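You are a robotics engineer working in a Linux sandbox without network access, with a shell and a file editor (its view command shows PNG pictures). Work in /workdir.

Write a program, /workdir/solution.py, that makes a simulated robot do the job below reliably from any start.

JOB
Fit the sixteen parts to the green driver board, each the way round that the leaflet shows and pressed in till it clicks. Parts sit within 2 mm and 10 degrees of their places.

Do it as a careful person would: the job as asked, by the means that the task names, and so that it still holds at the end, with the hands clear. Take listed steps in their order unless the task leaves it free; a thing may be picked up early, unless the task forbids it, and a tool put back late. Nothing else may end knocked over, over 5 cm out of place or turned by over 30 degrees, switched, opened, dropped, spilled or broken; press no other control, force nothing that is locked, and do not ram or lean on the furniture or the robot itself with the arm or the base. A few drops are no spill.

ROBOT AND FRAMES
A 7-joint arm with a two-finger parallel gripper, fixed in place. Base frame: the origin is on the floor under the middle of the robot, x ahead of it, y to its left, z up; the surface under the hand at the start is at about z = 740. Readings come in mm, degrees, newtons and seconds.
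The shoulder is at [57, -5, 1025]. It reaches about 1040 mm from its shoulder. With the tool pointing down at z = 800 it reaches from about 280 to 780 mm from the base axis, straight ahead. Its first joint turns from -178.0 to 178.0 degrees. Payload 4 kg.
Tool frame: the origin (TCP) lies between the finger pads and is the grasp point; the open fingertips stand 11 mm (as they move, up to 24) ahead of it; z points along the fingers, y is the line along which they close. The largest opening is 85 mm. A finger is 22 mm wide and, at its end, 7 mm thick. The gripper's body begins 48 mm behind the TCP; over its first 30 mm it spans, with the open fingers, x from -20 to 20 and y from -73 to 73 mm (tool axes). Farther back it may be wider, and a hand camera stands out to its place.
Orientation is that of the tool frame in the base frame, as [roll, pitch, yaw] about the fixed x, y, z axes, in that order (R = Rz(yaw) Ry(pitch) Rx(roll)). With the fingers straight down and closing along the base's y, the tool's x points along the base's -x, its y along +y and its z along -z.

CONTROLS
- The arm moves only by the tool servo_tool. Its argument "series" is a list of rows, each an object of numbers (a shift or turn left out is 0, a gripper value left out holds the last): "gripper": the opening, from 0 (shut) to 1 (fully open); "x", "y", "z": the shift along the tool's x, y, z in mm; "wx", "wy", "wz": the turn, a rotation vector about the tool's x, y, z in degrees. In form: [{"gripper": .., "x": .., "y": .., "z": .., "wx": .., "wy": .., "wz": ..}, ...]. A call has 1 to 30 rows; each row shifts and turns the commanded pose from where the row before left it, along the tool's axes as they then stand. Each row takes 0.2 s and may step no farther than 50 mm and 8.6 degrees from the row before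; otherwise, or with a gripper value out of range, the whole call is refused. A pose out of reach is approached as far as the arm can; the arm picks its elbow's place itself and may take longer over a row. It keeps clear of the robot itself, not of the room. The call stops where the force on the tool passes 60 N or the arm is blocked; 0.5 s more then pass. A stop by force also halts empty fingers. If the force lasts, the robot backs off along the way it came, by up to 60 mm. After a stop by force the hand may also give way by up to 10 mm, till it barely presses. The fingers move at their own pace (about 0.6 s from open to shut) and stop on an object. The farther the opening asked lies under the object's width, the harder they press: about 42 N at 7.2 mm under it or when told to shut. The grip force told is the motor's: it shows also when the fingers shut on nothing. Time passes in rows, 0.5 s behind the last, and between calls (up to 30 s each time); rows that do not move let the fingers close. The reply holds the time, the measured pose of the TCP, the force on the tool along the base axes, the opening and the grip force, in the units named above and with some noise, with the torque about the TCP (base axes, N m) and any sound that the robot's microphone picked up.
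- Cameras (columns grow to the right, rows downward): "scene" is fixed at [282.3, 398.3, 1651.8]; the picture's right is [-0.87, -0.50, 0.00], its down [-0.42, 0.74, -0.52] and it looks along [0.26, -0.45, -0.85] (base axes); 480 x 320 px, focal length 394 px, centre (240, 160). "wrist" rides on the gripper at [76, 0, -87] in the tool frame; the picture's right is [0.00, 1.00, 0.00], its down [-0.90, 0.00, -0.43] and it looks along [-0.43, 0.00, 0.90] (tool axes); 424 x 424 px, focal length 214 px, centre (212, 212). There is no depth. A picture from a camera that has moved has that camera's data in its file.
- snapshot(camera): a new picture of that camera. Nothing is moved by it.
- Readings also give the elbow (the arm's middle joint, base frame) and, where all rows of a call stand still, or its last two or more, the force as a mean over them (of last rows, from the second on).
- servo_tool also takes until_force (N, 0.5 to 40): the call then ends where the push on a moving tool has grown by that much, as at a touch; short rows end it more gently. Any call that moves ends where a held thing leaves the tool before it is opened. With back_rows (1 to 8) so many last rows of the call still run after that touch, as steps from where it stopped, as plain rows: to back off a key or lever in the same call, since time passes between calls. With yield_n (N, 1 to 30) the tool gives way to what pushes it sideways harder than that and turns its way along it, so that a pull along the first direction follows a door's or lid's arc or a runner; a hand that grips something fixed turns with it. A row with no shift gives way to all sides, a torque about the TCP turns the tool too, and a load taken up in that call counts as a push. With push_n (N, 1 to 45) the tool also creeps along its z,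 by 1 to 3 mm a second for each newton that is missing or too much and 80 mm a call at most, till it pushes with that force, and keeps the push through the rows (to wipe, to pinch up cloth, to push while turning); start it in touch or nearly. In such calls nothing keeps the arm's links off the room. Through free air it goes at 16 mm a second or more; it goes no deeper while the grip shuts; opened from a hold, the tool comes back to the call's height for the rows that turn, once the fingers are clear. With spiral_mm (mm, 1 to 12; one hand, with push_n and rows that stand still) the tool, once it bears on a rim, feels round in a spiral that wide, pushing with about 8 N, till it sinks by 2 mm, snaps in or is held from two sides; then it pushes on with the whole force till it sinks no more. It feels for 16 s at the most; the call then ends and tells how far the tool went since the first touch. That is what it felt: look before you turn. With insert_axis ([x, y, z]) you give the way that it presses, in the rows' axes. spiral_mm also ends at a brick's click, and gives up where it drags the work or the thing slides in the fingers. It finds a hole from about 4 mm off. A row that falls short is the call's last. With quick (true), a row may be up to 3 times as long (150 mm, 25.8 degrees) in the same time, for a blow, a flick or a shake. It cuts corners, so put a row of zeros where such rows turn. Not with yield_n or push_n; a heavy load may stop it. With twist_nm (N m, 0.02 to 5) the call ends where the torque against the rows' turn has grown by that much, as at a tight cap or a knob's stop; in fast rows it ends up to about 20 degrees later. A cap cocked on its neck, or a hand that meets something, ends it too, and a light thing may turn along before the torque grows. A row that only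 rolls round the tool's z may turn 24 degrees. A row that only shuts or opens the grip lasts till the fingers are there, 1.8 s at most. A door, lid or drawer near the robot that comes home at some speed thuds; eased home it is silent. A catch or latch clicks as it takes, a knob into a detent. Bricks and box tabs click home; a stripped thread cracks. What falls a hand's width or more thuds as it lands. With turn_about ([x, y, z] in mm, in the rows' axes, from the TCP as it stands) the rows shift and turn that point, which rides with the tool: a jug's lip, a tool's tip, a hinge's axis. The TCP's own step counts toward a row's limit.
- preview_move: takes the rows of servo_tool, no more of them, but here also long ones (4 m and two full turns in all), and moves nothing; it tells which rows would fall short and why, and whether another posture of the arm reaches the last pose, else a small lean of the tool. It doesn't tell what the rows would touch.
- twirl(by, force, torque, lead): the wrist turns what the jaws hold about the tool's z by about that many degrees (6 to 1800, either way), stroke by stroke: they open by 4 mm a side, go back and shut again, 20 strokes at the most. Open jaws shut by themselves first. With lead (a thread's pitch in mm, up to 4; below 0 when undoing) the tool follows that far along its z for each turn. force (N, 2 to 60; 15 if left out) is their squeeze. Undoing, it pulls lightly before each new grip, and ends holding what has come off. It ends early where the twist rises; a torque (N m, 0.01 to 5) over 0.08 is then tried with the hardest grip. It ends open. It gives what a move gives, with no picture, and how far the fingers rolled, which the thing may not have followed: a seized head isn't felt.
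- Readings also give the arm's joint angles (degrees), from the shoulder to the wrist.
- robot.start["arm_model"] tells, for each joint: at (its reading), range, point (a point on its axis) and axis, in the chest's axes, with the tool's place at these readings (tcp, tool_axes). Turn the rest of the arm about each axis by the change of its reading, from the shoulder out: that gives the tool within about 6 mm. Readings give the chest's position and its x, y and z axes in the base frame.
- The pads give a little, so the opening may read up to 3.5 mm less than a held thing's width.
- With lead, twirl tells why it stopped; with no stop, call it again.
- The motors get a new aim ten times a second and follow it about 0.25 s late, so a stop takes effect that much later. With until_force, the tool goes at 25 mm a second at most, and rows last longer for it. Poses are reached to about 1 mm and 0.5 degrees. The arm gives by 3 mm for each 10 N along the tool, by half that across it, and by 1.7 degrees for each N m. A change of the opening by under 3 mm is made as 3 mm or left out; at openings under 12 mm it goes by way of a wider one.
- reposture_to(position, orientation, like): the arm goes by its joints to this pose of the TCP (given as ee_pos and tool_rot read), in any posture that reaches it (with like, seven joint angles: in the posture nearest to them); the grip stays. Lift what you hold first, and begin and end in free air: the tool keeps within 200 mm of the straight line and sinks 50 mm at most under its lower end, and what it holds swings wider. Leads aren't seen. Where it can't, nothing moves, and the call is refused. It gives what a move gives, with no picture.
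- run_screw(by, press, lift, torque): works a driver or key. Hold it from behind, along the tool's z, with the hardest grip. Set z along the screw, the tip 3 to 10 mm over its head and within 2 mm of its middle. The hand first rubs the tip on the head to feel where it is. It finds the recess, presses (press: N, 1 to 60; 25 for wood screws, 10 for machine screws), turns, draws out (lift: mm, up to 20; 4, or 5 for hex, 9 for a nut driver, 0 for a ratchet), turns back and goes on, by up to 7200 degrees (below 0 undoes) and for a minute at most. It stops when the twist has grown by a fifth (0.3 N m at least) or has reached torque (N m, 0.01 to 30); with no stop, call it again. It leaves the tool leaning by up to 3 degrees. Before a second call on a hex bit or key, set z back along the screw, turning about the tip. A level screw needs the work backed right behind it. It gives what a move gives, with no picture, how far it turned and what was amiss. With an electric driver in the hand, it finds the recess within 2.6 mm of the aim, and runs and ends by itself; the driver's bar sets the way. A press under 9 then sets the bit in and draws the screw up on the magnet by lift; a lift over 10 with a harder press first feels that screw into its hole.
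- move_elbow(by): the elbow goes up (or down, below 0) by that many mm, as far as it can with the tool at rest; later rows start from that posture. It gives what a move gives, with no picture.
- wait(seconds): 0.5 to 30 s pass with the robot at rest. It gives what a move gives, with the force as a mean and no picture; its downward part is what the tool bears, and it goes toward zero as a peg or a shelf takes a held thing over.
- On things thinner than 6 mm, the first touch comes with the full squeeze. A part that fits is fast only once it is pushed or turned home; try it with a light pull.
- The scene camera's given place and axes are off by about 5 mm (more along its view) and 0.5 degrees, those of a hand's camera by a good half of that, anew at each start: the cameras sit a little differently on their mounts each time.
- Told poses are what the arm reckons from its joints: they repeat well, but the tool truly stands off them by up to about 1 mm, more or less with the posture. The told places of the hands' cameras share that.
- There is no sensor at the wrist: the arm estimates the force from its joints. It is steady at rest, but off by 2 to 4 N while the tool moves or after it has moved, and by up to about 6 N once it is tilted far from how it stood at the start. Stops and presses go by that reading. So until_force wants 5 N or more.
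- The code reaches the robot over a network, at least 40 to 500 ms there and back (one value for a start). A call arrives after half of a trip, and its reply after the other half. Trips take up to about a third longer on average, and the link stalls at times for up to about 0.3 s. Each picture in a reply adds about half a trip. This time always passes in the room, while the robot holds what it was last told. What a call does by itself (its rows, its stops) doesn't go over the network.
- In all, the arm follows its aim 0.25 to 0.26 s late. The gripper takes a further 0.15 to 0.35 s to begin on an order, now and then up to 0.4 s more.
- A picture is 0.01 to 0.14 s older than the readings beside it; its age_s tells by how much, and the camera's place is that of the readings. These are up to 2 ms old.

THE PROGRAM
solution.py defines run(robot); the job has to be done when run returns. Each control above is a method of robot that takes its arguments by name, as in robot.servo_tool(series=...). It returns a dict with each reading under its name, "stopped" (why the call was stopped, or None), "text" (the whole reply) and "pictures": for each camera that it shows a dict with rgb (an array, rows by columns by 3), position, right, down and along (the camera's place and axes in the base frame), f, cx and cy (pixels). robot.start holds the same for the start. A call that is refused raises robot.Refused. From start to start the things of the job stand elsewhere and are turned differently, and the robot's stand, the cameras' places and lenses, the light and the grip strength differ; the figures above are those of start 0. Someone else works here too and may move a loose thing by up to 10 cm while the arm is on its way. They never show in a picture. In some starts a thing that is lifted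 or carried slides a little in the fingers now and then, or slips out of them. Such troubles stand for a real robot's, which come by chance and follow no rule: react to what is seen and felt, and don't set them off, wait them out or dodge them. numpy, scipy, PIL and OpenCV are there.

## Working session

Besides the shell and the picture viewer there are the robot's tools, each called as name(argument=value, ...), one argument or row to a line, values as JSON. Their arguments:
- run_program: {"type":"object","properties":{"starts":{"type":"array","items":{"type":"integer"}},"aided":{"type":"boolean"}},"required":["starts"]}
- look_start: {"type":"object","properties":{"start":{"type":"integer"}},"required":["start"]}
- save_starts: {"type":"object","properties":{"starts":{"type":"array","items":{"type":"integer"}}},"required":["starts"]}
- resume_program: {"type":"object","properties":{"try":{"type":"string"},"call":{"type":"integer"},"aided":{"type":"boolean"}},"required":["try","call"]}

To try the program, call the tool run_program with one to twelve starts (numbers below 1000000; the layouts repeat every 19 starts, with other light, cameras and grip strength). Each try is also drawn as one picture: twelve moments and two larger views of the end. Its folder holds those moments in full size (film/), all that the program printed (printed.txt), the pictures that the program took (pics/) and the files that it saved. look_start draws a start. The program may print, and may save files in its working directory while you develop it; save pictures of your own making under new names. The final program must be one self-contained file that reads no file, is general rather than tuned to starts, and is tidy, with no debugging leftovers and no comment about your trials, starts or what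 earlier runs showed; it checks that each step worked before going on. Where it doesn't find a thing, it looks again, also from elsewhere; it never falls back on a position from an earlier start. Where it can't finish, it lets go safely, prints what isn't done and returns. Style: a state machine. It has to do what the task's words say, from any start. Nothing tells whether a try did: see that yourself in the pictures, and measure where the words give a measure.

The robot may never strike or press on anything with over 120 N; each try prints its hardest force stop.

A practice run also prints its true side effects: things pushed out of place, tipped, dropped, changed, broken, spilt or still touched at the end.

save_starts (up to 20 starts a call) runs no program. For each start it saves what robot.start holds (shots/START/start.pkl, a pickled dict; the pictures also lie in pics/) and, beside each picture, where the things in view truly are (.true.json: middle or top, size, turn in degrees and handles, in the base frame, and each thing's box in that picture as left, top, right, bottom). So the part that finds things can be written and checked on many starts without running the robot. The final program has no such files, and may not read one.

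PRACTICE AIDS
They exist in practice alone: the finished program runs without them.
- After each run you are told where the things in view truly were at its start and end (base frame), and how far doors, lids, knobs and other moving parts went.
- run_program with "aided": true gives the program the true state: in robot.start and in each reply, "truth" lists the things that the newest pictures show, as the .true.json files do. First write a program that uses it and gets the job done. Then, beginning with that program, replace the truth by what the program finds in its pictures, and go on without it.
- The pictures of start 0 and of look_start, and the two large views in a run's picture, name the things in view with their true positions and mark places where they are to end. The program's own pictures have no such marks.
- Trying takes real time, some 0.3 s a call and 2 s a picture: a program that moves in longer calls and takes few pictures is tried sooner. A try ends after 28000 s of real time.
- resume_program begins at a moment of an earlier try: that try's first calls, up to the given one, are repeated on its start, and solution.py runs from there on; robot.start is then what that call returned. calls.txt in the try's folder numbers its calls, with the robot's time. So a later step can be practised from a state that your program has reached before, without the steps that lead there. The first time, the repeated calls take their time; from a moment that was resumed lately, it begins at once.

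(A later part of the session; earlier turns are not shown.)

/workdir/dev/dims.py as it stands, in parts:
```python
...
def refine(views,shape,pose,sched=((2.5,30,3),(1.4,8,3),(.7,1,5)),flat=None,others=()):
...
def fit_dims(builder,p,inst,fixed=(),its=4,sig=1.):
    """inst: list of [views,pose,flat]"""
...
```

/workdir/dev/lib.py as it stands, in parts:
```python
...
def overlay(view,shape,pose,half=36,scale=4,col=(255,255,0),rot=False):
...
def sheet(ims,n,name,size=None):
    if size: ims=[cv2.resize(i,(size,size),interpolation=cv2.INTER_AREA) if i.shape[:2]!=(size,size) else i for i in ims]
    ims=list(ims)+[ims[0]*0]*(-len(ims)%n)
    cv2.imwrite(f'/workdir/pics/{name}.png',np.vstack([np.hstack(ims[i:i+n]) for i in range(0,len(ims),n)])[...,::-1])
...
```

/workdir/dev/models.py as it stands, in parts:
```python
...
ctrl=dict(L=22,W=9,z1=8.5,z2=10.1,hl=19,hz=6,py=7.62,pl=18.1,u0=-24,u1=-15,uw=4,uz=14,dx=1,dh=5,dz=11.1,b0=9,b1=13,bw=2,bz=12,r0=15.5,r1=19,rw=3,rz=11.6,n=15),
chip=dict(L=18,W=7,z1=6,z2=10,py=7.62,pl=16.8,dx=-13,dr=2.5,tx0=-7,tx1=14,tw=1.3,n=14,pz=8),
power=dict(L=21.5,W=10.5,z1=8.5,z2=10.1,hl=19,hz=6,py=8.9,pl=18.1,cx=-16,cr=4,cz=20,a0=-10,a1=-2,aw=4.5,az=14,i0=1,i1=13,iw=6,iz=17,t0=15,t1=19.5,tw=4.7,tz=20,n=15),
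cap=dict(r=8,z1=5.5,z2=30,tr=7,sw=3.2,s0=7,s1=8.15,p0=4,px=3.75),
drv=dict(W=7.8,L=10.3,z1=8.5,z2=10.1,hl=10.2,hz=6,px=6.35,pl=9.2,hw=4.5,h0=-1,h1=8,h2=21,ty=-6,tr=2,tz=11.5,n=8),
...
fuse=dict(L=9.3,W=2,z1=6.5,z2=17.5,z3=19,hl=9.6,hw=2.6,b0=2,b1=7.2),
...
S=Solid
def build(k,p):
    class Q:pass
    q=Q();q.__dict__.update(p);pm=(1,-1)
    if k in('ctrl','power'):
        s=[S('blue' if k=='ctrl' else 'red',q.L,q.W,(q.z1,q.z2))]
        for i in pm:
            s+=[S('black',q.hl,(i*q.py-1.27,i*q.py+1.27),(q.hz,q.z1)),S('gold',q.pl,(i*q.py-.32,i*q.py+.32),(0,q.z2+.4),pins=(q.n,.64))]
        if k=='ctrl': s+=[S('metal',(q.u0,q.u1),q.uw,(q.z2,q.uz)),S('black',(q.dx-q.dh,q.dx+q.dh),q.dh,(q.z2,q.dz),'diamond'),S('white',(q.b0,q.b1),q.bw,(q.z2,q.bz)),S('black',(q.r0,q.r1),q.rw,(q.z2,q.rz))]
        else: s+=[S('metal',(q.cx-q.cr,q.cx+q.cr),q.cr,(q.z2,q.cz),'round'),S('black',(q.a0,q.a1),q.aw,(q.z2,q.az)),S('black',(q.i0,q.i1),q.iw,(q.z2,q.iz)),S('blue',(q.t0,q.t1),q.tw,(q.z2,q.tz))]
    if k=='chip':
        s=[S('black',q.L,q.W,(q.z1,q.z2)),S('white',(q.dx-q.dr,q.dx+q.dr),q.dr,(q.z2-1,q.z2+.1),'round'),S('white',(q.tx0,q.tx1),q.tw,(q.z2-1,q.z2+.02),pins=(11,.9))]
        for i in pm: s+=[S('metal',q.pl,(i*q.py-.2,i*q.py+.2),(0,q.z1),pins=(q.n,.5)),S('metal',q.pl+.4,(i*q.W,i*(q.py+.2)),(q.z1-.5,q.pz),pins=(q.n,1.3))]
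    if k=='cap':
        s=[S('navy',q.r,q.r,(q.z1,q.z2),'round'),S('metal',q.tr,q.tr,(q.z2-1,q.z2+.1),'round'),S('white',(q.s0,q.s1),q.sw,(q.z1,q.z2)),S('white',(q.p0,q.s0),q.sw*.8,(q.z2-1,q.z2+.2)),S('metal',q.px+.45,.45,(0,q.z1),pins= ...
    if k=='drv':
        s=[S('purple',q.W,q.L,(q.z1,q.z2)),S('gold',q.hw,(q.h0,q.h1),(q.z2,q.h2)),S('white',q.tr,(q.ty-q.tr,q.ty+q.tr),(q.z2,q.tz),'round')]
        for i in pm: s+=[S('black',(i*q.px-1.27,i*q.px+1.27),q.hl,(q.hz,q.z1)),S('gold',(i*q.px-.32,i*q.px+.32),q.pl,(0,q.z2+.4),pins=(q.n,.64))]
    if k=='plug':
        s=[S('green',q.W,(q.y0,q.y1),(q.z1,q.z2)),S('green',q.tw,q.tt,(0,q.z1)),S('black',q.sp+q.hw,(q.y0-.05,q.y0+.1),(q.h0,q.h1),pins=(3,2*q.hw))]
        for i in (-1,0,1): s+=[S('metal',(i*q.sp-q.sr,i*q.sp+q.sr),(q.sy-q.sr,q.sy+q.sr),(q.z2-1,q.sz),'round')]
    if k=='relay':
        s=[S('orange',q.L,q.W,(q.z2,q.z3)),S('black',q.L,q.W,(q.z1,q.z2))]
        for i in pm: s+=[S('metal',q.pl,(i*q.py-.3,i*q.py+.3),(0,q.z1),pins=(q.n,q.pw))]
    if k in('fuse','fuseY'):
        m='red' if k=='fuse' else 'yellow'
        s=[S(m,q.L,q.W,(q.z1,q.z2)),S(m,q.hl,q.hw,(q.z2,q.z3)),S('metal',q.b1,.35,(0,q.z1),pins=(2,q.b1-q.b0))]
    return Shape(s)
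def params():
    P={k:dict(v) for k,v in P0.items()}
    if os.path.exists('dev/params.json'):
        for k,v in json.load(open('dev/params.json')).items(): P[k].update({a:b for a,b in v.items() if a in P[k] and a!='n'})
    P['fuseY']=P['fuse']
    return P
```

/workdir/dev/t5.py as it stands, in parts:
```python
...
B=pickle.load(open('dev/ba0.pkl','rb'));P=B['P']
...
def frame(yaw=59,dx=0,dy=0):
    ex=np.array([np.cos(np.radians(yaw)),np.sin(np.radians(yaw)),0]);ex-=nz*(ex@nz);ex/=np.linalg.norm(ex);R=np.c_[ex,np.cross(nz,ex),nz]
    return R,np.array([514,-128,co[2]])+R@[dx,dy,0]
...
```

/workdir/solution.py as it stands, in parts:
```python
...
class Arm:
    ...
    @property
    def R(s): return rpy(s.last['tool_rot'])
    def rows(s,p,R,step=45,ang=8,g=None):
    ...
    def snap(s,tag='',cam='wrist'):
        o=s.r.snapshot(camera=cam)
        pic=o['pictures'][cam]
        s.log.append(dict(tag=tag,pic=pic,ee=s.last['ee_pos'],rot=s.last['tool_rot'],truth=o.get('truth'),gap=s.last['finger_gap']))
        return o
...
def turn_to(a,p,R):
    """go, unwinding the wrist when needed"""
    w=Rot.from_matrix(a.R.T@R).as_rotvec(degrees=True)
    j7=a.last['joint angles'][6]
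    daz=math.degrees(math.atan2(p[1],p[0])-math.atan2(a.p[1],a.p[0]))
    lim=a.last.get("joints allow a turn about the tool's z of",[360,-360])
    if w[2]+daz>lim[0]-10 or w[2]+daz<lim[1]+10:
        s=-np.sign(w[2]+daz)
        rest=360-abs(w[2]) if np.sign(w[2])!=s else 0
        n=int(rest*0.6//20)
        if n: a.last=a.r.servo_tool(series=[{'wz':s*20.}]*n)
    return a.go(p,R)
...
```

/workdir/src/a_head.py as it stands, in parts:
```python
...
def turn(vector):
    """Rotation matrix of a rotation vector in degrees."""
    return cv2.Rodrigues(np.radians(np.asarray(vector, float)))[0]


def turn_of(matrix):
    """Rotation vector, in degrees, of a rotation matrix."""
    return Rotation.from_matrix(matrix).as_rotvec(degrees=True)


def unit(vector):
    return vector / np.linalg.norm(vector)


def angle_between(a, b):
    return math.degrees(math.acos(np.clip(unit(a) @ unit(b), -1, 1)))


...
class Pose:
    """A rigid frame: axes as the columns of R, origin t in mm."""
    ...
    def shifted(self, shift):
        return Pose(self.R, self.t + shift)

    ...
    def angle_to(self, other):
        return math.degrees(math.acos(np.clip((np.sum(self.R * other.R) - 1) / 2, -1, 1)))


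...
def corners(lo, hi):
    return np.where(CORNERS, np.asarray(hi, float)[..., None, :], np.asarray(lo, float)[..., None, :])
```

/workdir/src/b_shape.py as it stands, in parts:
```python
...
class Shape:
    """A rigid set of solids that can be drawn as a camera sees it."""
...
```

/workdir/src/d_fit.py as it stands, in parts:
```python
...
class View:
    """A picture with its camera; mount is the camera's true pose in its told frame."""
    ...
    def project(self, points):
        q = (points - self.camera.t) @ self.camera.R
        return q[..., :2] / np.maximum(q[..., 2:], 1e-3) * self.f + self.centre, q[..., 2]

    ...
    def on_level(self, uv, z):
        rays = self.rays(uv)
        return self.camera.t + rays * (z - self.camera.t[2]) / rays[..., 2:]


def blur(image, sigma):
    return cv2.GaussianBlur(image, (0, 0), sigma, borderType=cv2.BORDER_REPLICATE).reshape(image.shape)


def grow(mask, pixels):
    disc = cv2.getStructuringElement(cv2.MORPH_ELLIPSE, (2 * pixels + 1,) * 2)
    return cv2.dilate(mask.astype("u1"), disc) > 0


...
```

```bash
cd /workdir; python3 - <<'E'
import re
s=open('dev/models.py').read()
s=s.replace("sw=3.2,s0=7,s1=8.15,p0=4,px=3.75","sc=1.6,p0=4,pw=2.6,px=3.75")
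s=s.replace("S('white',(q.s0,q.s1),q.sw,(q.z1,q.z2)),S('white',(q.p0,q.s0),q.sw*.8,(q.z2-1,q.z2+.2))","S('white',(q.sc+q.r-14.4,q.sc+q.r-1.4),6.5,(q.z1+.05,q.z2-.05),'round'),S('white',(q.p0,q.r-.2),q.pw,(q.z2-1,q.z2+.2))")
s=s.replace("if a in P[k] and a!='n'","if a in P[k]")
s+='''
def socket(m,L,W,h,mid=None,rim=1.3,ch=1.2):
    s=[S('gold',L-rim-ch,W-rim-ch,(0,.5))]
    for a,b,top in ((0,rim,h),(rim,rim+ch,h-.6)):
        for i in (1,-1): s+=[S(m,L-a,(i*(W-a),i*(W-b)),(0,top)),S(m,(i*(L-a),i*(L-b)),W-b,(0,top))]
    if mid: s.append(S(m,*((L-rim-ch,mid) if L>W else (mid,W-rim-ch)),(0,h)))
    return Shape(s)
SOCK=[('ctrl','black',-80.3,43.5,21.7,11,5.4),('chip','black',-24.6,43.5,20.5,11,5.4),('power','black',33.4,43.5,22,12.4,6.6),('cap','black',84.8,45.5,7.1,3.5,0),('fuse','red',67.1,14,10.3,3.8,0),('fuseY','yellow',94.9,14,10.3,3.8,0)]
SOCK+=[('drv','black',x,-10.2,9.9,13.2,4.1) for x in (-88.3,-48.6,-8.6,31.3)]+[('plug','green',x,-53.9,10,6.9,0) for x in (-88.3,-48.6,-8.6,31.3)]+[('relay','black',80.9,y,13.5,7.4,1.5) for y in (-18,-54)]
'''
open('dev/models.py','w').write(s)
E
cat > dev/fit2.py <<'E'
from dims import *
from t5 import frame,B,L
RB,O=frame();Bp=Pose(RB,O);views=[]
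for l,c,R in zip(L,B['c'],B['R']):
    v=View(l['pic'],85);v=View(l['pic'],85,v.told.inv()@Pose(R,c));views.append(v)
ims=[]
for k,m,x,y,Lh,W,mid in SOCK:
    p=dict(L=Lh,W=W,h=7.5,mid=mid,rim=1.3,ch=1.2);bl=lambda p:socket(m,p['L'],p['W'],p['h'],p['mid'] if mid else None,p['rim'],p['ch'])
    pose=Bp@Pose(t=(x,y,0));vs=[v for v in views if (lambda uv:20<uv[0]<404 and 20<uv[1]<235)(v.project(pose.t)[0])]
    I=[[vs,refine(vs,bl(p),pose,((1.4,8,2),(.7,1,3)),RB[:,2])[0],RB[:,2]]]
    p,c=fit_dims(bl,p,I,its=5,fixed=() if mid else ('mid',));q=Bp.inv()@I[0][1]
    print(k,len(vs),q.t,turn_of(q.R)[2].round(2),p,'top',round(q.t[2]+p['h'],2),round(c,3))
    ims.append(overlay(vs[len(vs)//2],bl(p),I[0][1],half=int(max(Lh,W)*2+10)))
sheet(ims,8,'a',230)
E
time python3 dev/fit2.py
```

```text
[ -0.     0.   766.21] 0.22588190080780945
ctrl 12 [-80.87  43.8   -0.39] 0.1 {'L': 21.74, 'W': 11.07, 'h': 7.08, 'mid': 5.64, 'rim': 1.21, 'ch': 1.16} top 6.69 0.225
chip 19 [-24.89  43.86  -0.22] 0.04 {'L': 20.38, 'W': 11.11, 'h': 6.91, 'mid': 5.67, 'rim': 1.26, 'ch': 1.08} top 6.69 0.169
power 18 [33.16 43.9  -0.2 ] 0.09 {'L': 21.79, 'W': 12.43, 'h': 6.94, 'mid': 6.94, 'rim': 1.26, 'ch': 1.05} top 6.74 0.138
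cap 12 [85.24 45.96 -0.  ] -0.08 {'L': 7.01, 'W': 3.5, 'h': 6.69, 'mid': 0, 'rim': 1.2, 'ch': 1.36} top 6.69 0.119
fuse 17 [67.16 13.93  0.34] 0.1 {'L': 10.23, 'W': 3.73, 'h': 6.73, 'mid': 0, 'rim': 1.44, 'ch': 1.24} top 7.07 0.136
fuseY 15 [95.15 13.95  0.32] 0.1 {'L': 10.22, 'W': 3.7, 'h': 6.66, 'mid': 0, 'rim': 1.39, 'ch': 1.2} top 6.98 0.211
drv 15 [-88.73 -10.16  -0.32] 0.06 {'L': 9.88, 'W': 12.92, 'h': 7.01, 'mid': 4.43, 'rim': 1.23, 'ch': 1.11} top 6.69 0.129
drv 22 [-48.78 -10.14  -0.24] 0.04 {'L': 9.93, 'W': 12.93, 'h': 6.91, 'mid': 4.47, 'rim': 1.24, 'ch': 1.1} top 6.67 0.129
drv 22 [ -8.83 -10.11  -0.2 ] 0.06 {'L': 9.89, 'W': 12.94, 'h': 6.83, 'mid': 4.42, 'rim': 1.29, 'ch': 1.05} top 6.63 0.123
drv 24 [ 31.21 -10.1   -0.24] 0.04 {'L': 9.91, 'W': 12.91, 'h': 6.9, 'mid': 4.47, 'rim': 1.22, 'ch': 1.11} top 6.66 0.122
plug 12 [-88.75 -54.21  -0.3 ] 0.01 {'L': 9.84, 'W': 6.82, 'h': 6.9, 'mid': 0, 'rim': 1.29, 'ch': 1.28} top 6.6 0.15
plug 15 [-48.73 -54.14  -0.15] 0.02 {'L': 9.83, 'W': 6.81, 'h': 6.81, 'mid': 0, 'rim': 1.3, 'ch': 1.25} top 6.66 0.128
plug 15 [ -8.75 -54.13  -0.1 ] 0.06 {'L': 9.83, 'W': 6.81, 'h': 6.81, 'mid': 0, 'rim': 1.3, 'ch': 1.3} top 6.71 0.139
plug 18 [ 31.24 -54.07  -0.09] 0.03 {'L': 9.83, 'W': 6.81, 'h': 6.84, 'mid': 0, 'rim': 1.3, 'ch': 1.24} top 6.75 0.133
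relay 14 [ 81.17 -17.99  -0.22] 0.03 {'L': 13.68, 'W': 7.32, 'h': 6.87, 'mid': 2.0, 'rim': 1.2, 'ch': 1.06} top 6.65 0.105
relay 12 [ 81.22 -54.02  -0.1 ] -0.08 {'L': 13.79, 'W': 7.32, 'h': 6.8, 'mid': 1.89, 'rim': 1.35, 'ch': 1.19} top 6.7 0.083
real	0m33.247s
user	0m32.727s
sys	0m0.476s
```

```bash
cd /workdir
cat > src/g_arm.py <<'E'
# --------------------------------------------------------------------------- the arm

UPPER_ARM, FOREARM, HAND = 421.0, 314.4, 309.5
SHOULDER = np.array([60.0, 0.0, 1025.0])
LIMITS = np.array([175, 126, 175, 145, 175, 117, 175.0])
SWIVELS = np.array([0, 10, -10, 20, -20, 32, -32, 45, -45.0])


def signed_angle(a, b, axis):
    return np.degrees(np.arctan2((np.cross(a, b) * axis).sum(-1), (a * b).sum(-1)))


def posture(tool):
    """Joint angles that reach this pose and how awkward they are, or (None, inf) if there are none."""
    wrist = tool.t - HAND * tool.R[:, 2]
    span = np.linalg.norm(wrist - SHOULDER)
    if not 290 < span < 726:
        return None, math.inf
    line = (wrist - SHOULDER) / span
    up = unit(Z - line * line[2])
    along = (UPPER_ARM ** 2 - FOREARM ** 2 + span ** 2) / (2 * span)
    swivel = np.radians(SWIVELS)[:, None]
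    upper = line * along + math.sqrt(UPPER_ARM ** 2 - along ** 2) * (np.cos(swivel) * up + np.sin(swivel) * np.cross(up, line))
    upper, fore = upper / UPPER_ARM, (line * span - upper) / FOREARM
    hand = tool.R[:, 2]
    shoulder_axis, elbow_axis, wrist_axis = np.cross(Z, upper), np.cross(upper, fore), np.cross(fore, hand)
    joints = np.c_[np.degrees(np.arctan2(upper[:, 1], upper[:, 0])), np.degrees(np.arccos(upper[:, 2])),
                   signed_angle(shoulder_axis, elbow_axis, -upper), np.degrees(np.arccos((upper * fore).sum(1))),
                   signed_angle(elbow_axis, wrist_axis, -fore), np.degrees(np.arccos(np.clip(fore @ hand, -1, 1))),
                   signed_angle(wrist_axis, -tool.R[:, 1], -hand)]
    flipped = joints.copy()
    flipped[:, [4, 6]] -= 180 * np.sign(joints[:, [4, 6]])
    flipped[:, 5] *= -1
    joints = np.vstack([joints, flipped])
    room = LIMITS - np.abs(joints)
    cost = (np.tile(SWIVELS / 32, 2) ** 2 + (np.maximum(25 - room, 0) ** 2).sum(1) / 15 ** 2 + (joints[:, 4] / 110) ** 4
            + (np.maximum(30 - np.abs(joints[:, 5]), 0) / 12) ** 2 + (np.maximum(15 - joints[:, 1], 0) / 10) ** 2
            + (max(span - 690, 0) / 25) ** 2)
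    cost[room.min(1) < 5] = math.inf
    best = cost.argmin()
    return (joints[best], cost[best]) if np.isfinite(cost[best]) else (None, math.inf)


def pointing_down(yaw, lean=0.0, bearing=0.0):
    """Tool axes: fingers down and the camera on the side of yaw, then the fingers leant towards bearing."""
    return turn(lean * (turn(bearing * Z) @ -Y)) @ turn(yaw * Z) @ np.diag([1.0, -1.0, -1.0])


def bearing_of(point):
    return math.degrees(math.atan2(point[1], point[0] - SHOULDER[0]))


E
cat > dev/e5.py <<'E'
class A:
    def __init__(s,r): s.r=r;s.last=r.start;s.log=[];s.aim=s.meas()
    def meas(s): return Pose(Rotation.from_euler('xyz',s.last['tool_rot'],degrees=True).as_matrix(),s.last['ee_pos'])
    def repost(s,p):
        j,c=posture(p);t0=s.last['t']
        try: s.last=s.r.reposture_to(position=p.t.tolist(),orientation=Rotation.from_matrix(p.R).as_euler('xyz',degrees=True).tolist(),like=j.tolist())
        except s.r.Refused as e: print('REFUSED',e,p.t,j);return False
        s.aim=p;m=s.meas()
        print('rp',round(s.last['t']-t0,1),np.round(m.t-p.t,1),round(m.angle_to(p),1),np.round(j),np.round(s.last['joint angles']-j),s.last['stopped'] or '');return True
    def line(s,p):
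        w=turn_of(s.aim.R.T@p.R);d=p.t-s.aim.t;n=max(1,int(math.ceil(max(np.linalg.norm(d)/45,np.linalg.norm(w)/8))));rows=[];R=s.aim.R
        for k in range(n):
            rows.append(dict(zip(('x','y','z','wx','wy','wz'),np.r_[R.T@d/n,w/n].tolist())));R=R@turn(w/n)
        s.last=s.r.servo_tool(series=rows);s.aim=p;m=s.meas()
        if np.linalg.norm(m.t-p.t)>1.5: print('line off',np.round(m.t-p.t,1),s.last['stopped'])
    def snap(s,tag,cam='wrist'):
        o=s.r.snapshot(camera=cam);s.log.append(dict(tag=tag,pic=o['pictures'][cam],gap=s.last['finger_gap']));return o
GP=np.vstack([corners((-11,-58,-30),(11,58,11)),corners((-20,-73,-90),(20,73,-25)),corners((60,-16,-120),(98,16,-85)),corners((-55,-45,-300),(80,45,-120))])
def look_poses(P,n,rng,zs):
    cands=[];b=bearing_of(P)
    for lean in (0,15,30):
        for yaw in np.arange(0,360,30)+rng.uniform(0,30):
            for dip in (0,14):
                R=pointing_down(yaw,lean,b)@turn(Y*-dip)
                ray=(R@CAMERA_IN_TOOL.R)@unit(np.array([0,rng.uniform(-.25,.05),1]))
                if ray[2]>-.6: continue
                low=((GP-CAMERA_IN_TOOL.t)@R.T)[:,2].min();d=(zs-low-P[2])/-ray[2]
                T=Pose(R,P-ray*d-R@CAMERA_IN_TOOL.t);W=T@GP
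                if (W[:,0]>825+.55*(W[:,2]-740)).any() or d>230: continue
                j,c=posture(T)
                if c<3:cands.append((T,ray,d/60+c*.3))
    out=[]
    for k in range(n):
        if not cands:break
        i=min(range(len(cands)),key=lambda i:cands[i][2]+sum(3*math.exp(-(angle_between(cands[i][1],o[1])/40)**2) for o in out));out.append(cands.pop(i))
    return [o[0] for o in out]
def run(robot):
    a=A(robot);rng=np.random.default_rng(int(abs(robot.start['ee_pos'][0])*10));truth=robot.start['truth']
    for x,ys in ((520,(-330,-110,110,330,520)),(740,(480,290,90,-110,-310))):
        for y in ys:
            R=pointing_down(0,22,0);T=Pose(R,np.array([x,y,1000])-R@CAMERA_IN_TOOL.t)
            a.repost(T) if len(a.log)==0 else a.line(T)
            a.snap('survey')
    a.snap('scene','scene')
    best=(0,None)
    for l in a.log[:10]:
        v=View(l['pic'],85);im=blur(v.rgb.astype('f4'),1.5);s=(im[...,1]-im[...,2])/(im[...,1]+20)+.8*(im[...,1]/(im[...,0]+1)).clip(0,.85)+im[...,0]/1500
        s[im[...,0]<im[...,1]]=0
        uv=np.dstack(np.meshgrid(np.arange(424),np.arange(424)))+.5;W=v.on_level(uv,753)
        B=[t for t in truth if t['name']=='driver board'][0];q=(v.on_level(uv,770)-B['centre'])@turn(Z*B['yaw'])
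        s[((abs(q[...,0])<112)&(abs(q[...,1])<75))|(W[...,0]>860)|(W[...,0]<420)|(W[...,1]>100)|(W[...,1]<-520)]=0
        i=np.unravel_index(s.argmax(),s.shape)
        if s[i]>best[0]:best=(s[i],W[i])
    things=[(t['name'],np.array(t['centre'])) for t in truth]+[('yellow fuse',best[1])];print('yellow',best)
    B=np.array(B['centre'])
    for k in range(5):
        R=pointing_down(bearing_of(B)-140+70*k,rng.uniform(5,22),bearing_of(B));ray=(R@CAMERA_IN_TOOL.R)@unit(np.array([0,-.3,1]))
        T=Pose(R,B-ray*(185-25*(k%2))/-ray[2]-R@CAMERA_IN_TOOL.t)
        if posture(T)[0] is not None and (T@GP)[:,2].min()>800 and a.repost(T):a.snap('board')
    things.sort(key=lambda t:t[1][1])
    for k,(name,P) in enumerate(things):
        if name=='driver board':continue
        for T in sorted(look_poses(P,3,rng,803),key=lambda T:posture(T)[0][6]*(-1)**k):
            if (a.aim@GP)[:,2].min()<830:a.line(a.aim.shifted(Z*35))
            if a.repost(T.shifted(Z*35)): a.line(T);a.snap((name,tuple(P)))
    for l in a.log: l['pic']={**l['pic'],'rgb':cv2.imencode('.png',l['pic']['rgb'])[1]}
    import pickle;pickle.dump(dict(log=a.log,truth=truth),open('log.pkl','wb'))
E
cat src/*.py dev/e5.py > solution.py
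```

```text
(no output)
```

run_program(
  starts=[22,24],
  aided=true,
)

```text
start 22: the program ran to its end; ended at 411 s after 222 calls; force stops 0; side effects: none; picture: runs/007_start22/film.png
truly, at the start (base frame, mm): driver board middle [642.0, 37.0, 761.0], turned 178.0 degrees; controller module middle [767.0, 169.0, 756.0], turned -102.0 degrees; pulse timer chip middle [851.0, 312.0, 745.0], turned 81.0 degrees; power module middle [769.0, -152.0, 764.0], turned -71.0 degrees; capacitor middle [623.0, -94.0, 763.0], turned -178.0 degrees; motor driver middle [693.0, 166.0, 759.0], turned 30.0 degrees; terminal plug middle [531.0, 160.0, 759.0], turned 72.0 degrees; motor driver middle [634.0, 413.0, 759.0], turned 157.0 degrees; terminal plug middle [516.0, 283.0, 759.0], turned 43.0 degrees; motor driver middle [494.0, 325.0, 750.0], turned -169.0 degrees; terminal plug middle [611.0, 355.0, 765.0], turned -173.0 degrees; motor driver middle [572.0, 332.0, 765.0], turned -165.0 degrees; terminal plug middle [574.0, 408.0, 757.0], turned 68.0 degrees; relay middle [721.0, -102.0, 771.0], turned 49.0 degrees; red fuse middle [685.0, -277.0, 751.0], turned -172.0 degrees; relay middle [751.0, -327.0, 746.0], turned -87.0 degrees
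truly, at the end (base frame, mm): driver board middle [642.0, 37.0, 761.0], turned 178.0 degrees; controller module middle [767.0, 169.0, 756.0], turned -102.0 degrees; pulse timer chip middle [851.0, 312.0, 745.0], turned 81.0 degrees; power module middle [769.0, -152.0, 764.0], turned -71.0 degrees; capacitor middle [623.0, -94.0, 763.0], turned -178.0 degrees; motor driver middle [693.0, 166.0, 759.0], turned 30.0 degrees; terminal plug middle [531.0, 160.0, 759.0], turned 72.0 degrees; motor driver middle [634.0, 413.0, 759.0], turned 157.0 degrees; terminal plug middle [516.0, 283.0, 759.0], turned 43.0 degrees; motor driver middle [494.0, 325.0, 750.0], turned -169.0 degrees; terminal plug middle [611.0, 355.0, 765.0], turned -173.0 degrees; motor driver middle [572.0, 332.0, 765.0], turned -165.0 degrees; terminal plug middle [574.0, 408.0, 757.0], turned 68.0 degrees; relay middle [721.0, -102.0, 771.0], turned 49.0 degrees; red fuse middle [685.0, -277.0, 751.0], turned -172.0 degrees; relay middle [751.0, -327.0, 746.0], turned -87.0 degrees
53. -25.  72.  37.  32. 151.] [-0.  1. -1. -1.  1.  1. -0.] 
rp 8.8 [0.5 0.3 0.8] 0.3 [ 14.  66.  -0.  30.   0.  83. -10.] [-0.  0. -0. -1.  1.  0.  0.] 
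line off [ 1.4 -0.   2.6] None
rp 4.4 [ 0.3 -0.3  0.8] 0.3 [  4.  51.  -0.  65. -22.  50. -81.] [ 0. -0.  1.  0. -1. -0.  0.] 
rp 1.9 [ 0.   0.7 -0.3] 0.2 [ 27.  41.   0.  87. -18.  50. -92.] [ 0. -0.  1.  0. -1. -0.  1.] 
rp 8.4 [ 0.4  0.2 -0.4] 0.3 [36. 44. -0. 80. 15. 62. 60.] [-0.  0. -0. -0.  0.  0.  0.] 
rp 8.4 [0.2 0.3 0.1] 0.3 [ -3.  41. -52. 117. -90. -31. -77.] [ 3. -0.  4. -1.  1.  2. -1.] 
rp 12.1 [ 0.3  0.4 -0.4] 0.1 [ 20.  62.   0.  45.  -1.  44. 148.] [ 0.  0.  1. -0. -1.  0.  0.] 
line off [1.8 0.3 3.7] None
line off [-0.1 -0.2 -1.6] None
rp 8.3 [ 0.3  0.1 -0. ] 0.1 [21. 60.  0. 50. -0. 39. -4.] [ 0.  0.  1. -0. -2.  0.  1.] 
line off [1.9 0.5 2.8] None
rp 3.9 [ 0.3  0.1 -0.2] 0.3 [ 14.  57.  -0.  55. -27.  42. -66.] [ 0.  0.  1. -0. -0.  1.  0.] 
line off [1.1 0.7 2.3] None
rp 1.9 [ 0.  -0.2  0.2] 0.4 [ 28.  46.  -0.  75. -14.  65. -59.] [-0. -0. -0.  0.  0. -1. -0.] 
rp 8.1 [ 0.3 -0.6 -0. ] 0.2 [43. 41.  0. 86. 18. 52. 89.] [-1. -0. -2.  0.  1.  0. -1.] 
rp 10.0 [ 0.4  0.5 -0.4] 0.3 [ 61.  35.  36. 117. -82.  21. -97.] [-1. -1. -2.  1.  2. -1. -1.] 
rp 12.3 [-0.3  0.1 -0.5] 0.2 [ 14.  42. -30.  98.  59.  22. 133.] [ 0.  1.  0. -1. -1.  0.  1.] 
rp 3.8 [ 0.3  0.5 -0.8] 0.2 [38. 52. -0. 62. 15. 69. 73.] [-1. -0. -1.  0.  1. -0. -1.] 
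rp 4.7 [ 0.1  0.  -0. ] 0.3 [33. 56.  0. 54. -1. 84. -6.] [ 0. -0.  1.  0. -1. -0.  1.] 
rp 5.7 [ 0.   0.2 -0.3] 0.2 [  30.   55.    0.   56.  -14.   64. -106.] [ 1.  0.  2. -0. -2.  0.  1.] 
rp 4.9 [ 0.6 -0.3 -0.5] 0.3 [ 31.  66.   0.  31.  -6.  95. -23.] [-1. -0. -2.  0.  2. -0. -1.] 
line off [0.9 0.3 2.3] None
rp 6.4 [ 0.3  0.1 -0.5] 0.2 [38. 57.  0. 51. 15. 72. 85.] [-1.  0. -1. -0.  1.  0. -0.] 
line off [1.2 0.8 1.3] None
rp 2.4 [ 0.3  0.3 -0.4] 0.3 [ 42.  54.   0.  60.  13.  59. 119.] [-1. -0. -2.  0.  2. -0. -1.] 
rp 3.6 [0.5 0.1 0.7] 0.3 [43. 62.  0. 40. 13. 84. 62.] [ 0. -0.  1. -0. -1. -0.  1.] 
line off [1.1 0.4 2.7] None
rp 8.2 [ 0.4 -0.  -0.4] 0.3 [ 33.  60.   0.  45. -14.  79. -72.] [-0. -0.  0.  0. -0. -0.  0.] 
rp 1.7 [ 0.1 -0.4 -0. ] 0.3 [ 32.  68.   0.  27. -14.  84. -90.] [-0.  0.  0. -1. -0.  1. -0.] 
rp 5.0 [-0.2  0.  -0.5] 0.1 [36. 68.  0. 26. -0. 86. -6.] [-0.  0. -1. -0.  1.  0. -0.] 
line off [0.1 0.1 2. ] None
rp 8.0 [ 0.4 -0.2 -0.5] 0.2 [ 38.  61.  -0.  43.   9.  65. 139.] [-0.  0.  0. -0. -0.  0.  0.] 
line off [0.7 0.7 2.9] None

start 24: the program ran to its end; ended at 440 s after 218 calls; force stops 0; side effects: none; picture: runs/007_start24/film.png
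truly, at the start (base frame, mm): driver board middle [494.0, -11.0, 758.0], turned -159.0 degrees; controller module middle [666.0, 207.0, 762.0], turned 2.0 degrees; pulse timer chip middle [762.0, 300.0, 760.0], turned -41.0 degrees; power module middle [764.0, -93.0, 759.0], turned 44.0 degrees; capacitor middle [773.0, -214.0, 760.0], turned 81.0 degrees; motor driver middle [650.0, 165.0, 759.0], turned 76.0 degrees; terminal plug middle [589.0, 180.0, 765.0], turned 51.0 degrees; motor driver middle [639.0, 399.0, 747.0], turned -34.0 degrees; terminal plug middle [589.0, 211.0, 765.0], turned 92.0 degrees; motor driver middle [524.0, 197.0, 759.0], turned 143.0 degrees; terminal plug middle [474.0, 190.0, 750.0], turned -67.0 degrees; motor driver middle [566.0, 332.0, 765.0], turned -140.0 degrees; terminal plug middle [530.0, 295.0, 759.0], turned 89.0 degrees; relay middle [694.0, -85.0, 765.0], turned 147.0 degrees; red fuse middle [617.0, -230.0, 757.0], turned -157.0 degrees; relay middle [651.0, -303.0, 771.0], turned -80.0 degrees
truly, at the end (base frame, mm): driver board middle [494.0, -11.0, 758.0], turned -159.0 degrees; controller module middle [666.0, 207.0, 762.0], turned 2.0 degrees; pulse timer chip middle [762.0, 300.0, 760.0], turned -41.0 degrees; power module middle [764.0, -93.0, 759.0], turned 44.0 degrees; capacitor middle [773.0, -214.0, 760.0], turned 81.0 degrees; motor driver middle [650.0, 165.0, 759.0], turned 76.0 degrees; terminal plug middle [589.0, 180.0, 765.0], turned 51.0 degrees; motor driver middle [639.0, 399.0, 747.0], turned -34.0 degrees; terminal plug middle [589.0, 211.0, 765.0], turned 92.0 degrees; motor driver middle [524.0, 197.0, 759.0], turned 143.0 degrees; terminal plug middle [474.0, 190.0, 750.0], turned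 -67.0 degrees; motor driver middle [566.0, 332.0, 765.0], turned -140.0 degrees; terminal plug middle [530.0, 295.0, 759.0], turned 89.0 degrees; relay middle [694.0, -85.0, 765.0], turned 147.0 degrees; red fuse middle [617.0, -230.0, 757.0], turned -157.0 degrees; relay middle [651.0, -303.0, 771.0], turned -80.0 degrees
 0.2  0.  -0.3] 0.3 [ -2.  37. -34. 110.  74.  25.  97.] [ 1.  1.  1. -1. -1. -1.  1.] 
rp 5.4 [0.1 0.6 0.6] 0.2 [26. 39.  0. 92.  3. 64. 10.] [-1.  0. -1. -0.  1.  0. -1.] 
rp 4.3 [0.4 0.2 0.5] 0.2 [ 15.  36.   0.  96. -16.  54. -58.] [ 0. -0.  0. -0. -0. -0.  0.] 
rp 4.5 [ 0.5  0.1 -0.1] 0.4 [ -5.  30. -40. 129. -80. -21. -99.] [ 2.  0.  3. -1. -0.  2.  1.] 
rp 5.0 [ 0.  -0.2 -0.3] 0.3 [ 19.  42.  -0.  85. -12.  63. -42.] [-1. -0. -1.  0.  0. -0. -0.] 
rp 8.4 [-0.5 -0.8 -0.7] 0.2 [ 30.  35.   0. 100.  19.  40. 108.] [-2.  0. -2.  0.  1.  0. -1.] 
rp 9.5 [ 0.1  0.1 -0.6] 0.2 [ 45.  32.  38. 119. -79.  31. -66.] [-2. -2. -2.  1.  2. -2. -1.] 
rp 6.9 [ 0.2  0.3 -0.9] 0.2 [24. 61. -0. 42. 12. 84. 55.] [-0.  0. -0. -0. -0.  0.  0.] 
rp 9.8 [0.  0.4 0.4] 0.1 [  16.   53.    0.   61.  -15.   61. -108.] [ 1.  0.  2. -0. -2.  0.  1.] 
rp 5.5 [ 0.  -0.6 -0.2] 0.3 [   3.   39.  -32.  111.  -75.  -32. -146.] [ 1.  0.  2. -1.  1.  1. -1.] 
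rp 4.5 [-0.5  0.3 -0.4] 0.3 [  18.   40.   -0.   89.  -11.   40. -141.] [ 0. -0.  1.  0. -2.  0.  1.] 
rp 9.1 [0.6 0.1 0.2] 0.4 [23. 50. -0. 67.  6. 75. 24.] [-0.  0. -1. -0.  1. -0. -1.] 
rp 4.6 [ 0.6 -0.2 -0.2] 0.3 [30. 42.  0. 84. 17. 50. 99.] [-1.  0. -2.  0.  1. -0. -1.] 
rp 3.8 [-0.  -0.  -0.6] 0.2 [ 11.  36. -34. 112.  76.  26.  91.] [ 1.  1.  1. -1.  0. -1. -0.] 
rp 4.0 [-0.5  0.1 -0.5] 0.2 [36. 47.  0. 74. 13. 67. 52.] [-1. -0. -1.  0.  1. -0. -0.] 
rp 8.4 [-0.  -0.3  0.2] 0.3 [  25.   41.    0.   87.  -17.   48. -101.] [ 1. -0.  1.  0. -1. -0.  1.] 
rp 3.3 [ 0.1 -0.6  0.2] 0.2 [ 18.  65.   0.  32. -14.  75. -57.] [-0.  0. -1. -1.  1.  1. -0.] 
line off [0.8 1.  3.2] None
rp 7.2 [-0.2  0.1  0.1] 0.2 [32. 64. -0. 36. 17. 70. 68.] [-0. -0. -1.  0.  1. -0. -0.] 
line off [0.8 0.6 3.4] None
rp 4.8 [-0.2  0.3 -0.4] 0.2 [ 25.  56.   0.  57.  14.  42. 132.] [-1.  0. -3. -0.  3.  0. -2.] 
line off [ 1.9 -0.   3. ] None
line off [-0.7 -0.9 -1.5] None
rp 2.4 [-0.1 -0.5  0.5] 0.2 [ 37.  49.   0.  70.  16.  57. 103.] [-1. -0. -2.  0.  1. -0. -1.] 
rp 6.3 [ 0.2  0.1 -0.3] 0.3 [33. 62.  0. 41. -1. 91. -5.] [-0. -0. -0.  0.  0. -0.  0.] 
rp 4.8 [0.1 0.  0.7] 0.2 [ 28.  50.  -0.  67. -16.  63. -84.] [ 0. -0.  1.  0. -1.  0.  1.] 
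rp 3.8 [ 0.1 -0.3  0.1] 0.3 [  41.   46.   14.   84.  -31.   25. -143.] [ 1. -0.  2.  0. -3.  1.  2.] 
rp 3.6 [ 0.2 -0.9 -0.6] 0.2 [ 31.  65.   0.  33. -14.  79. -98.] [ 0.  0.  2.  0. -2.  0.  1.] 
line off [0.8 1.  2.6] None
rp 10.6 [0.2 0.2 0.1] 0.4 [41. 63.  0. 38. 14. 77. 97.] [-0. -0.  0. -0. -1. -0.  0.]
```

```bash
cd /workdir; ls runs; head -30 runs/*start22/printed.txt
```

```text
002_start1
003_start0
004_start0
005_start0
006_start0
007_start22
007_start24
rp 5.2 [-0.6 -0.6 -0.3] 0.0 [-47.  31.   0. 101. -28.  36.  68.] [-0.  0.  0. -0. -0.  0.  0.] 
yellow (np.float32(1.4969511), array([ 810.89397639, -210.90833636,  753.        ]))
rp 10.5 [0.3 0.2 0.2] 0.3 [   7.   42.   -0.   80.    1.   48. -144.] [ 2.  0.  3. -0. -2.  0.  2.] 
rp 4.0 [ 0.2 -0.5  0.3] 0.1 [  9.  39.   0.  94.   2.  36. -77.] [-1.  0. -1. -0.  1.  0. -1.] 
rp 4.7 [ 0.3 -0.2  0.2] 0.2 [ 4. 35. -0. 99.  0. 36. -0.] [-1.  0. -0. -0.  0.  0.  0.] 
rp 4.6 [0.5 0.3 0.5] 0.2 [-2. 41. -0. 90. -1. 41. 76.] [-1. -0. -2. -0.  2. -0. -2.] 
rp 4.2 [ 0.4 -0.2 -0.1] 0.3 [  1.  43.  -0.  78.  -1.  50. 143.] [-2.  0. -2. -0.  2.  0. -1.] 
rp 15.7 [-0.4 -0.2 -0.1] 0.2 [ -14.   55.   24.   66.  -35.   36. -155.] [ 1. -1.  2.  1. -2.  0.  2.] 
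rp 4.9 [-0.3 -0.6 -0.2] 0.3 [-34.  61.   0.  42. -17.  66. -72.] [ 0. -0.  1.  0. -1.  0.  1.] 
line off [ 0.8 -0.5  2.4] None
rp 4.5 [-0.1 -0.1 -0.2] 0.3 [-25.  57.  -0.  53.  -0.  56.   3.] [-1. -0. -1. -0.  1. -0. -1.] 
line off [ 0.7 -0.   2.2] None
rp 6.6 [-0.5  0.   0.3] 0.0 [-18.  44.   0.  83.  24.  33. 105.] [-1. -0. -1. -0.  1.  0. -1.] 
rp 3.7 [ 0.2 -0.1 -0.1] 0.1 [-19.  70.   0.  24.  13.  92.  65.] [ 0. -0.  1.  0. -1. -0.  0.] 
line off [ 0.8 -0.2  1.5] None
rp 8.2 [-0.4  0.1  0.2] 0.1 [-20.  62.   0.  41.  -0.  78. -84.] [ 0. -0.  1.  0. -1.  0.  0.] 
rp 3.0 [-0.7  0.2 -1.5] 0.2 [ -24.   55.   -0.   59.  -20.   47. -102.] [ 0.  0.  1. -0. -1.  0.  1.] 
rp 4.3 [ 0.1 -0.  -0.6] 0.1 [-16.  63.   0.  38.  -0.  64. -33.] [-0.  0. -0.  0.  0. -0. -0.] 
line off [1.1 0.2 2.4] None
rp 9.1 [ 0.5 -0.  -0.4] 0.2 [-13.  57.   0.  55.  13.  42. 136.] [-1.  0. -2. -0.  2.  0. -1.] 
line off [1.4 0.1 2.4] None
rp 2.2 [-0.3  0.  -1. ] 0.2 [-11.  65.  -0.  35.   6.  67. 155.] [-0. -0. -0.  0.  0. -0. -0.] 
line off [ 0.4 -0.1  2.2] None
rp 6.6 [-0.3  0.4 -0.6] 0.4 [-8. 62.  0. 38. 11. 75. 38.] [ 0.  0.  1. -0. -1.  0.  1.] 
line off [ 1.  -0.1  2.3] None
rp 4.5 [-0.2 -0.4 -0.3] 0.3 [-16.  61.   0.  40. -10.  75. -36.] [ 0. -0.  1.  0. -1. -0.  1.] 
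line off [-0.8  0.3 -1.9] None
rp 6.3 [ 0.3  0.3 -0.2] 0.3 [   6.   48.   27.   84.  -45.   27. -147.] [ 1. -1.  1.  1. -1.  1.  1.] 
rp 5.4 [ 0.1  0.1 -0.7] 0.3 [-11.  64.   0.  36. -12.  88. -54.] [ 1. -0.  2.  0. -2. -0.  1.] 
rp 6.4 [-0.6  0.4 -0. ] 0.2 [-6. 65.  0. 35. 12. 88. 57.] [-1. -0. -2.  1.  2. -0. -1.] 
```

```bash
cd /workdir; cat >> dev/lib.py <<'E'
def load(d):
    D=pickle.load(open(d+'/log.pkl','rb'))
    for l in D['log']:
        if l['pic']['rgb'].ndim<3: l['pic']['rgb']=cv2.imdecode(l['pic']['rgb'],1)
    return D
def mosaic(views,z,x0=380,x1=1000,y0=-560,y1=700,s=1.2):
    yy,xx=np.meshgrid(np.arange(y1,y0,-1/s),np.arange(x1,x0,-1/s));W=np.dstack([xx,yy,xx*0+z]);best=xx*0;out=np.zeros((*xx.shape,3),'u1')
    for v in views:
        uv,d=v.project(W);u,w=(uv-.5).astype('f4').transpose(2,0,1)
        ok=cv2.remap((~grow(np.isfinite(v.fingers),6)).astype('u1'),u,w,0)>0;sc=ok/np.linalg.norm(W-v.camera.t,axis=-1)
        m=sc>best;out[m]=cv2.remap(v.rgb,u,w,cv2.INTER_CUBIC)[m];best=np.maximum(best,sc)
    return out
E
cat > dev/t8.py <<'E'
from lib import *
ims=[]
for d in sys.argv[1:]:
    D=load(d);ims.append(mosaic([View(l['pic'],85) for l in D['log'] if l['tag']=='survey'],752))
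sheet(ims,1,'a')
E
python3 dev/t8.py runs/007_start22 runs/007_start24; du -sh runs/*; df -h . | tail -1
```

```text
532K	runs/002_start1
9.1M	runs/003_start0
25M	runs/004_start0
68M	runs/005_start0
39M	runs/006_start0
36M	runs/007_start22
39M	runs/007_start24
/dev/vda        252G  1.6G   80G   2% /
```

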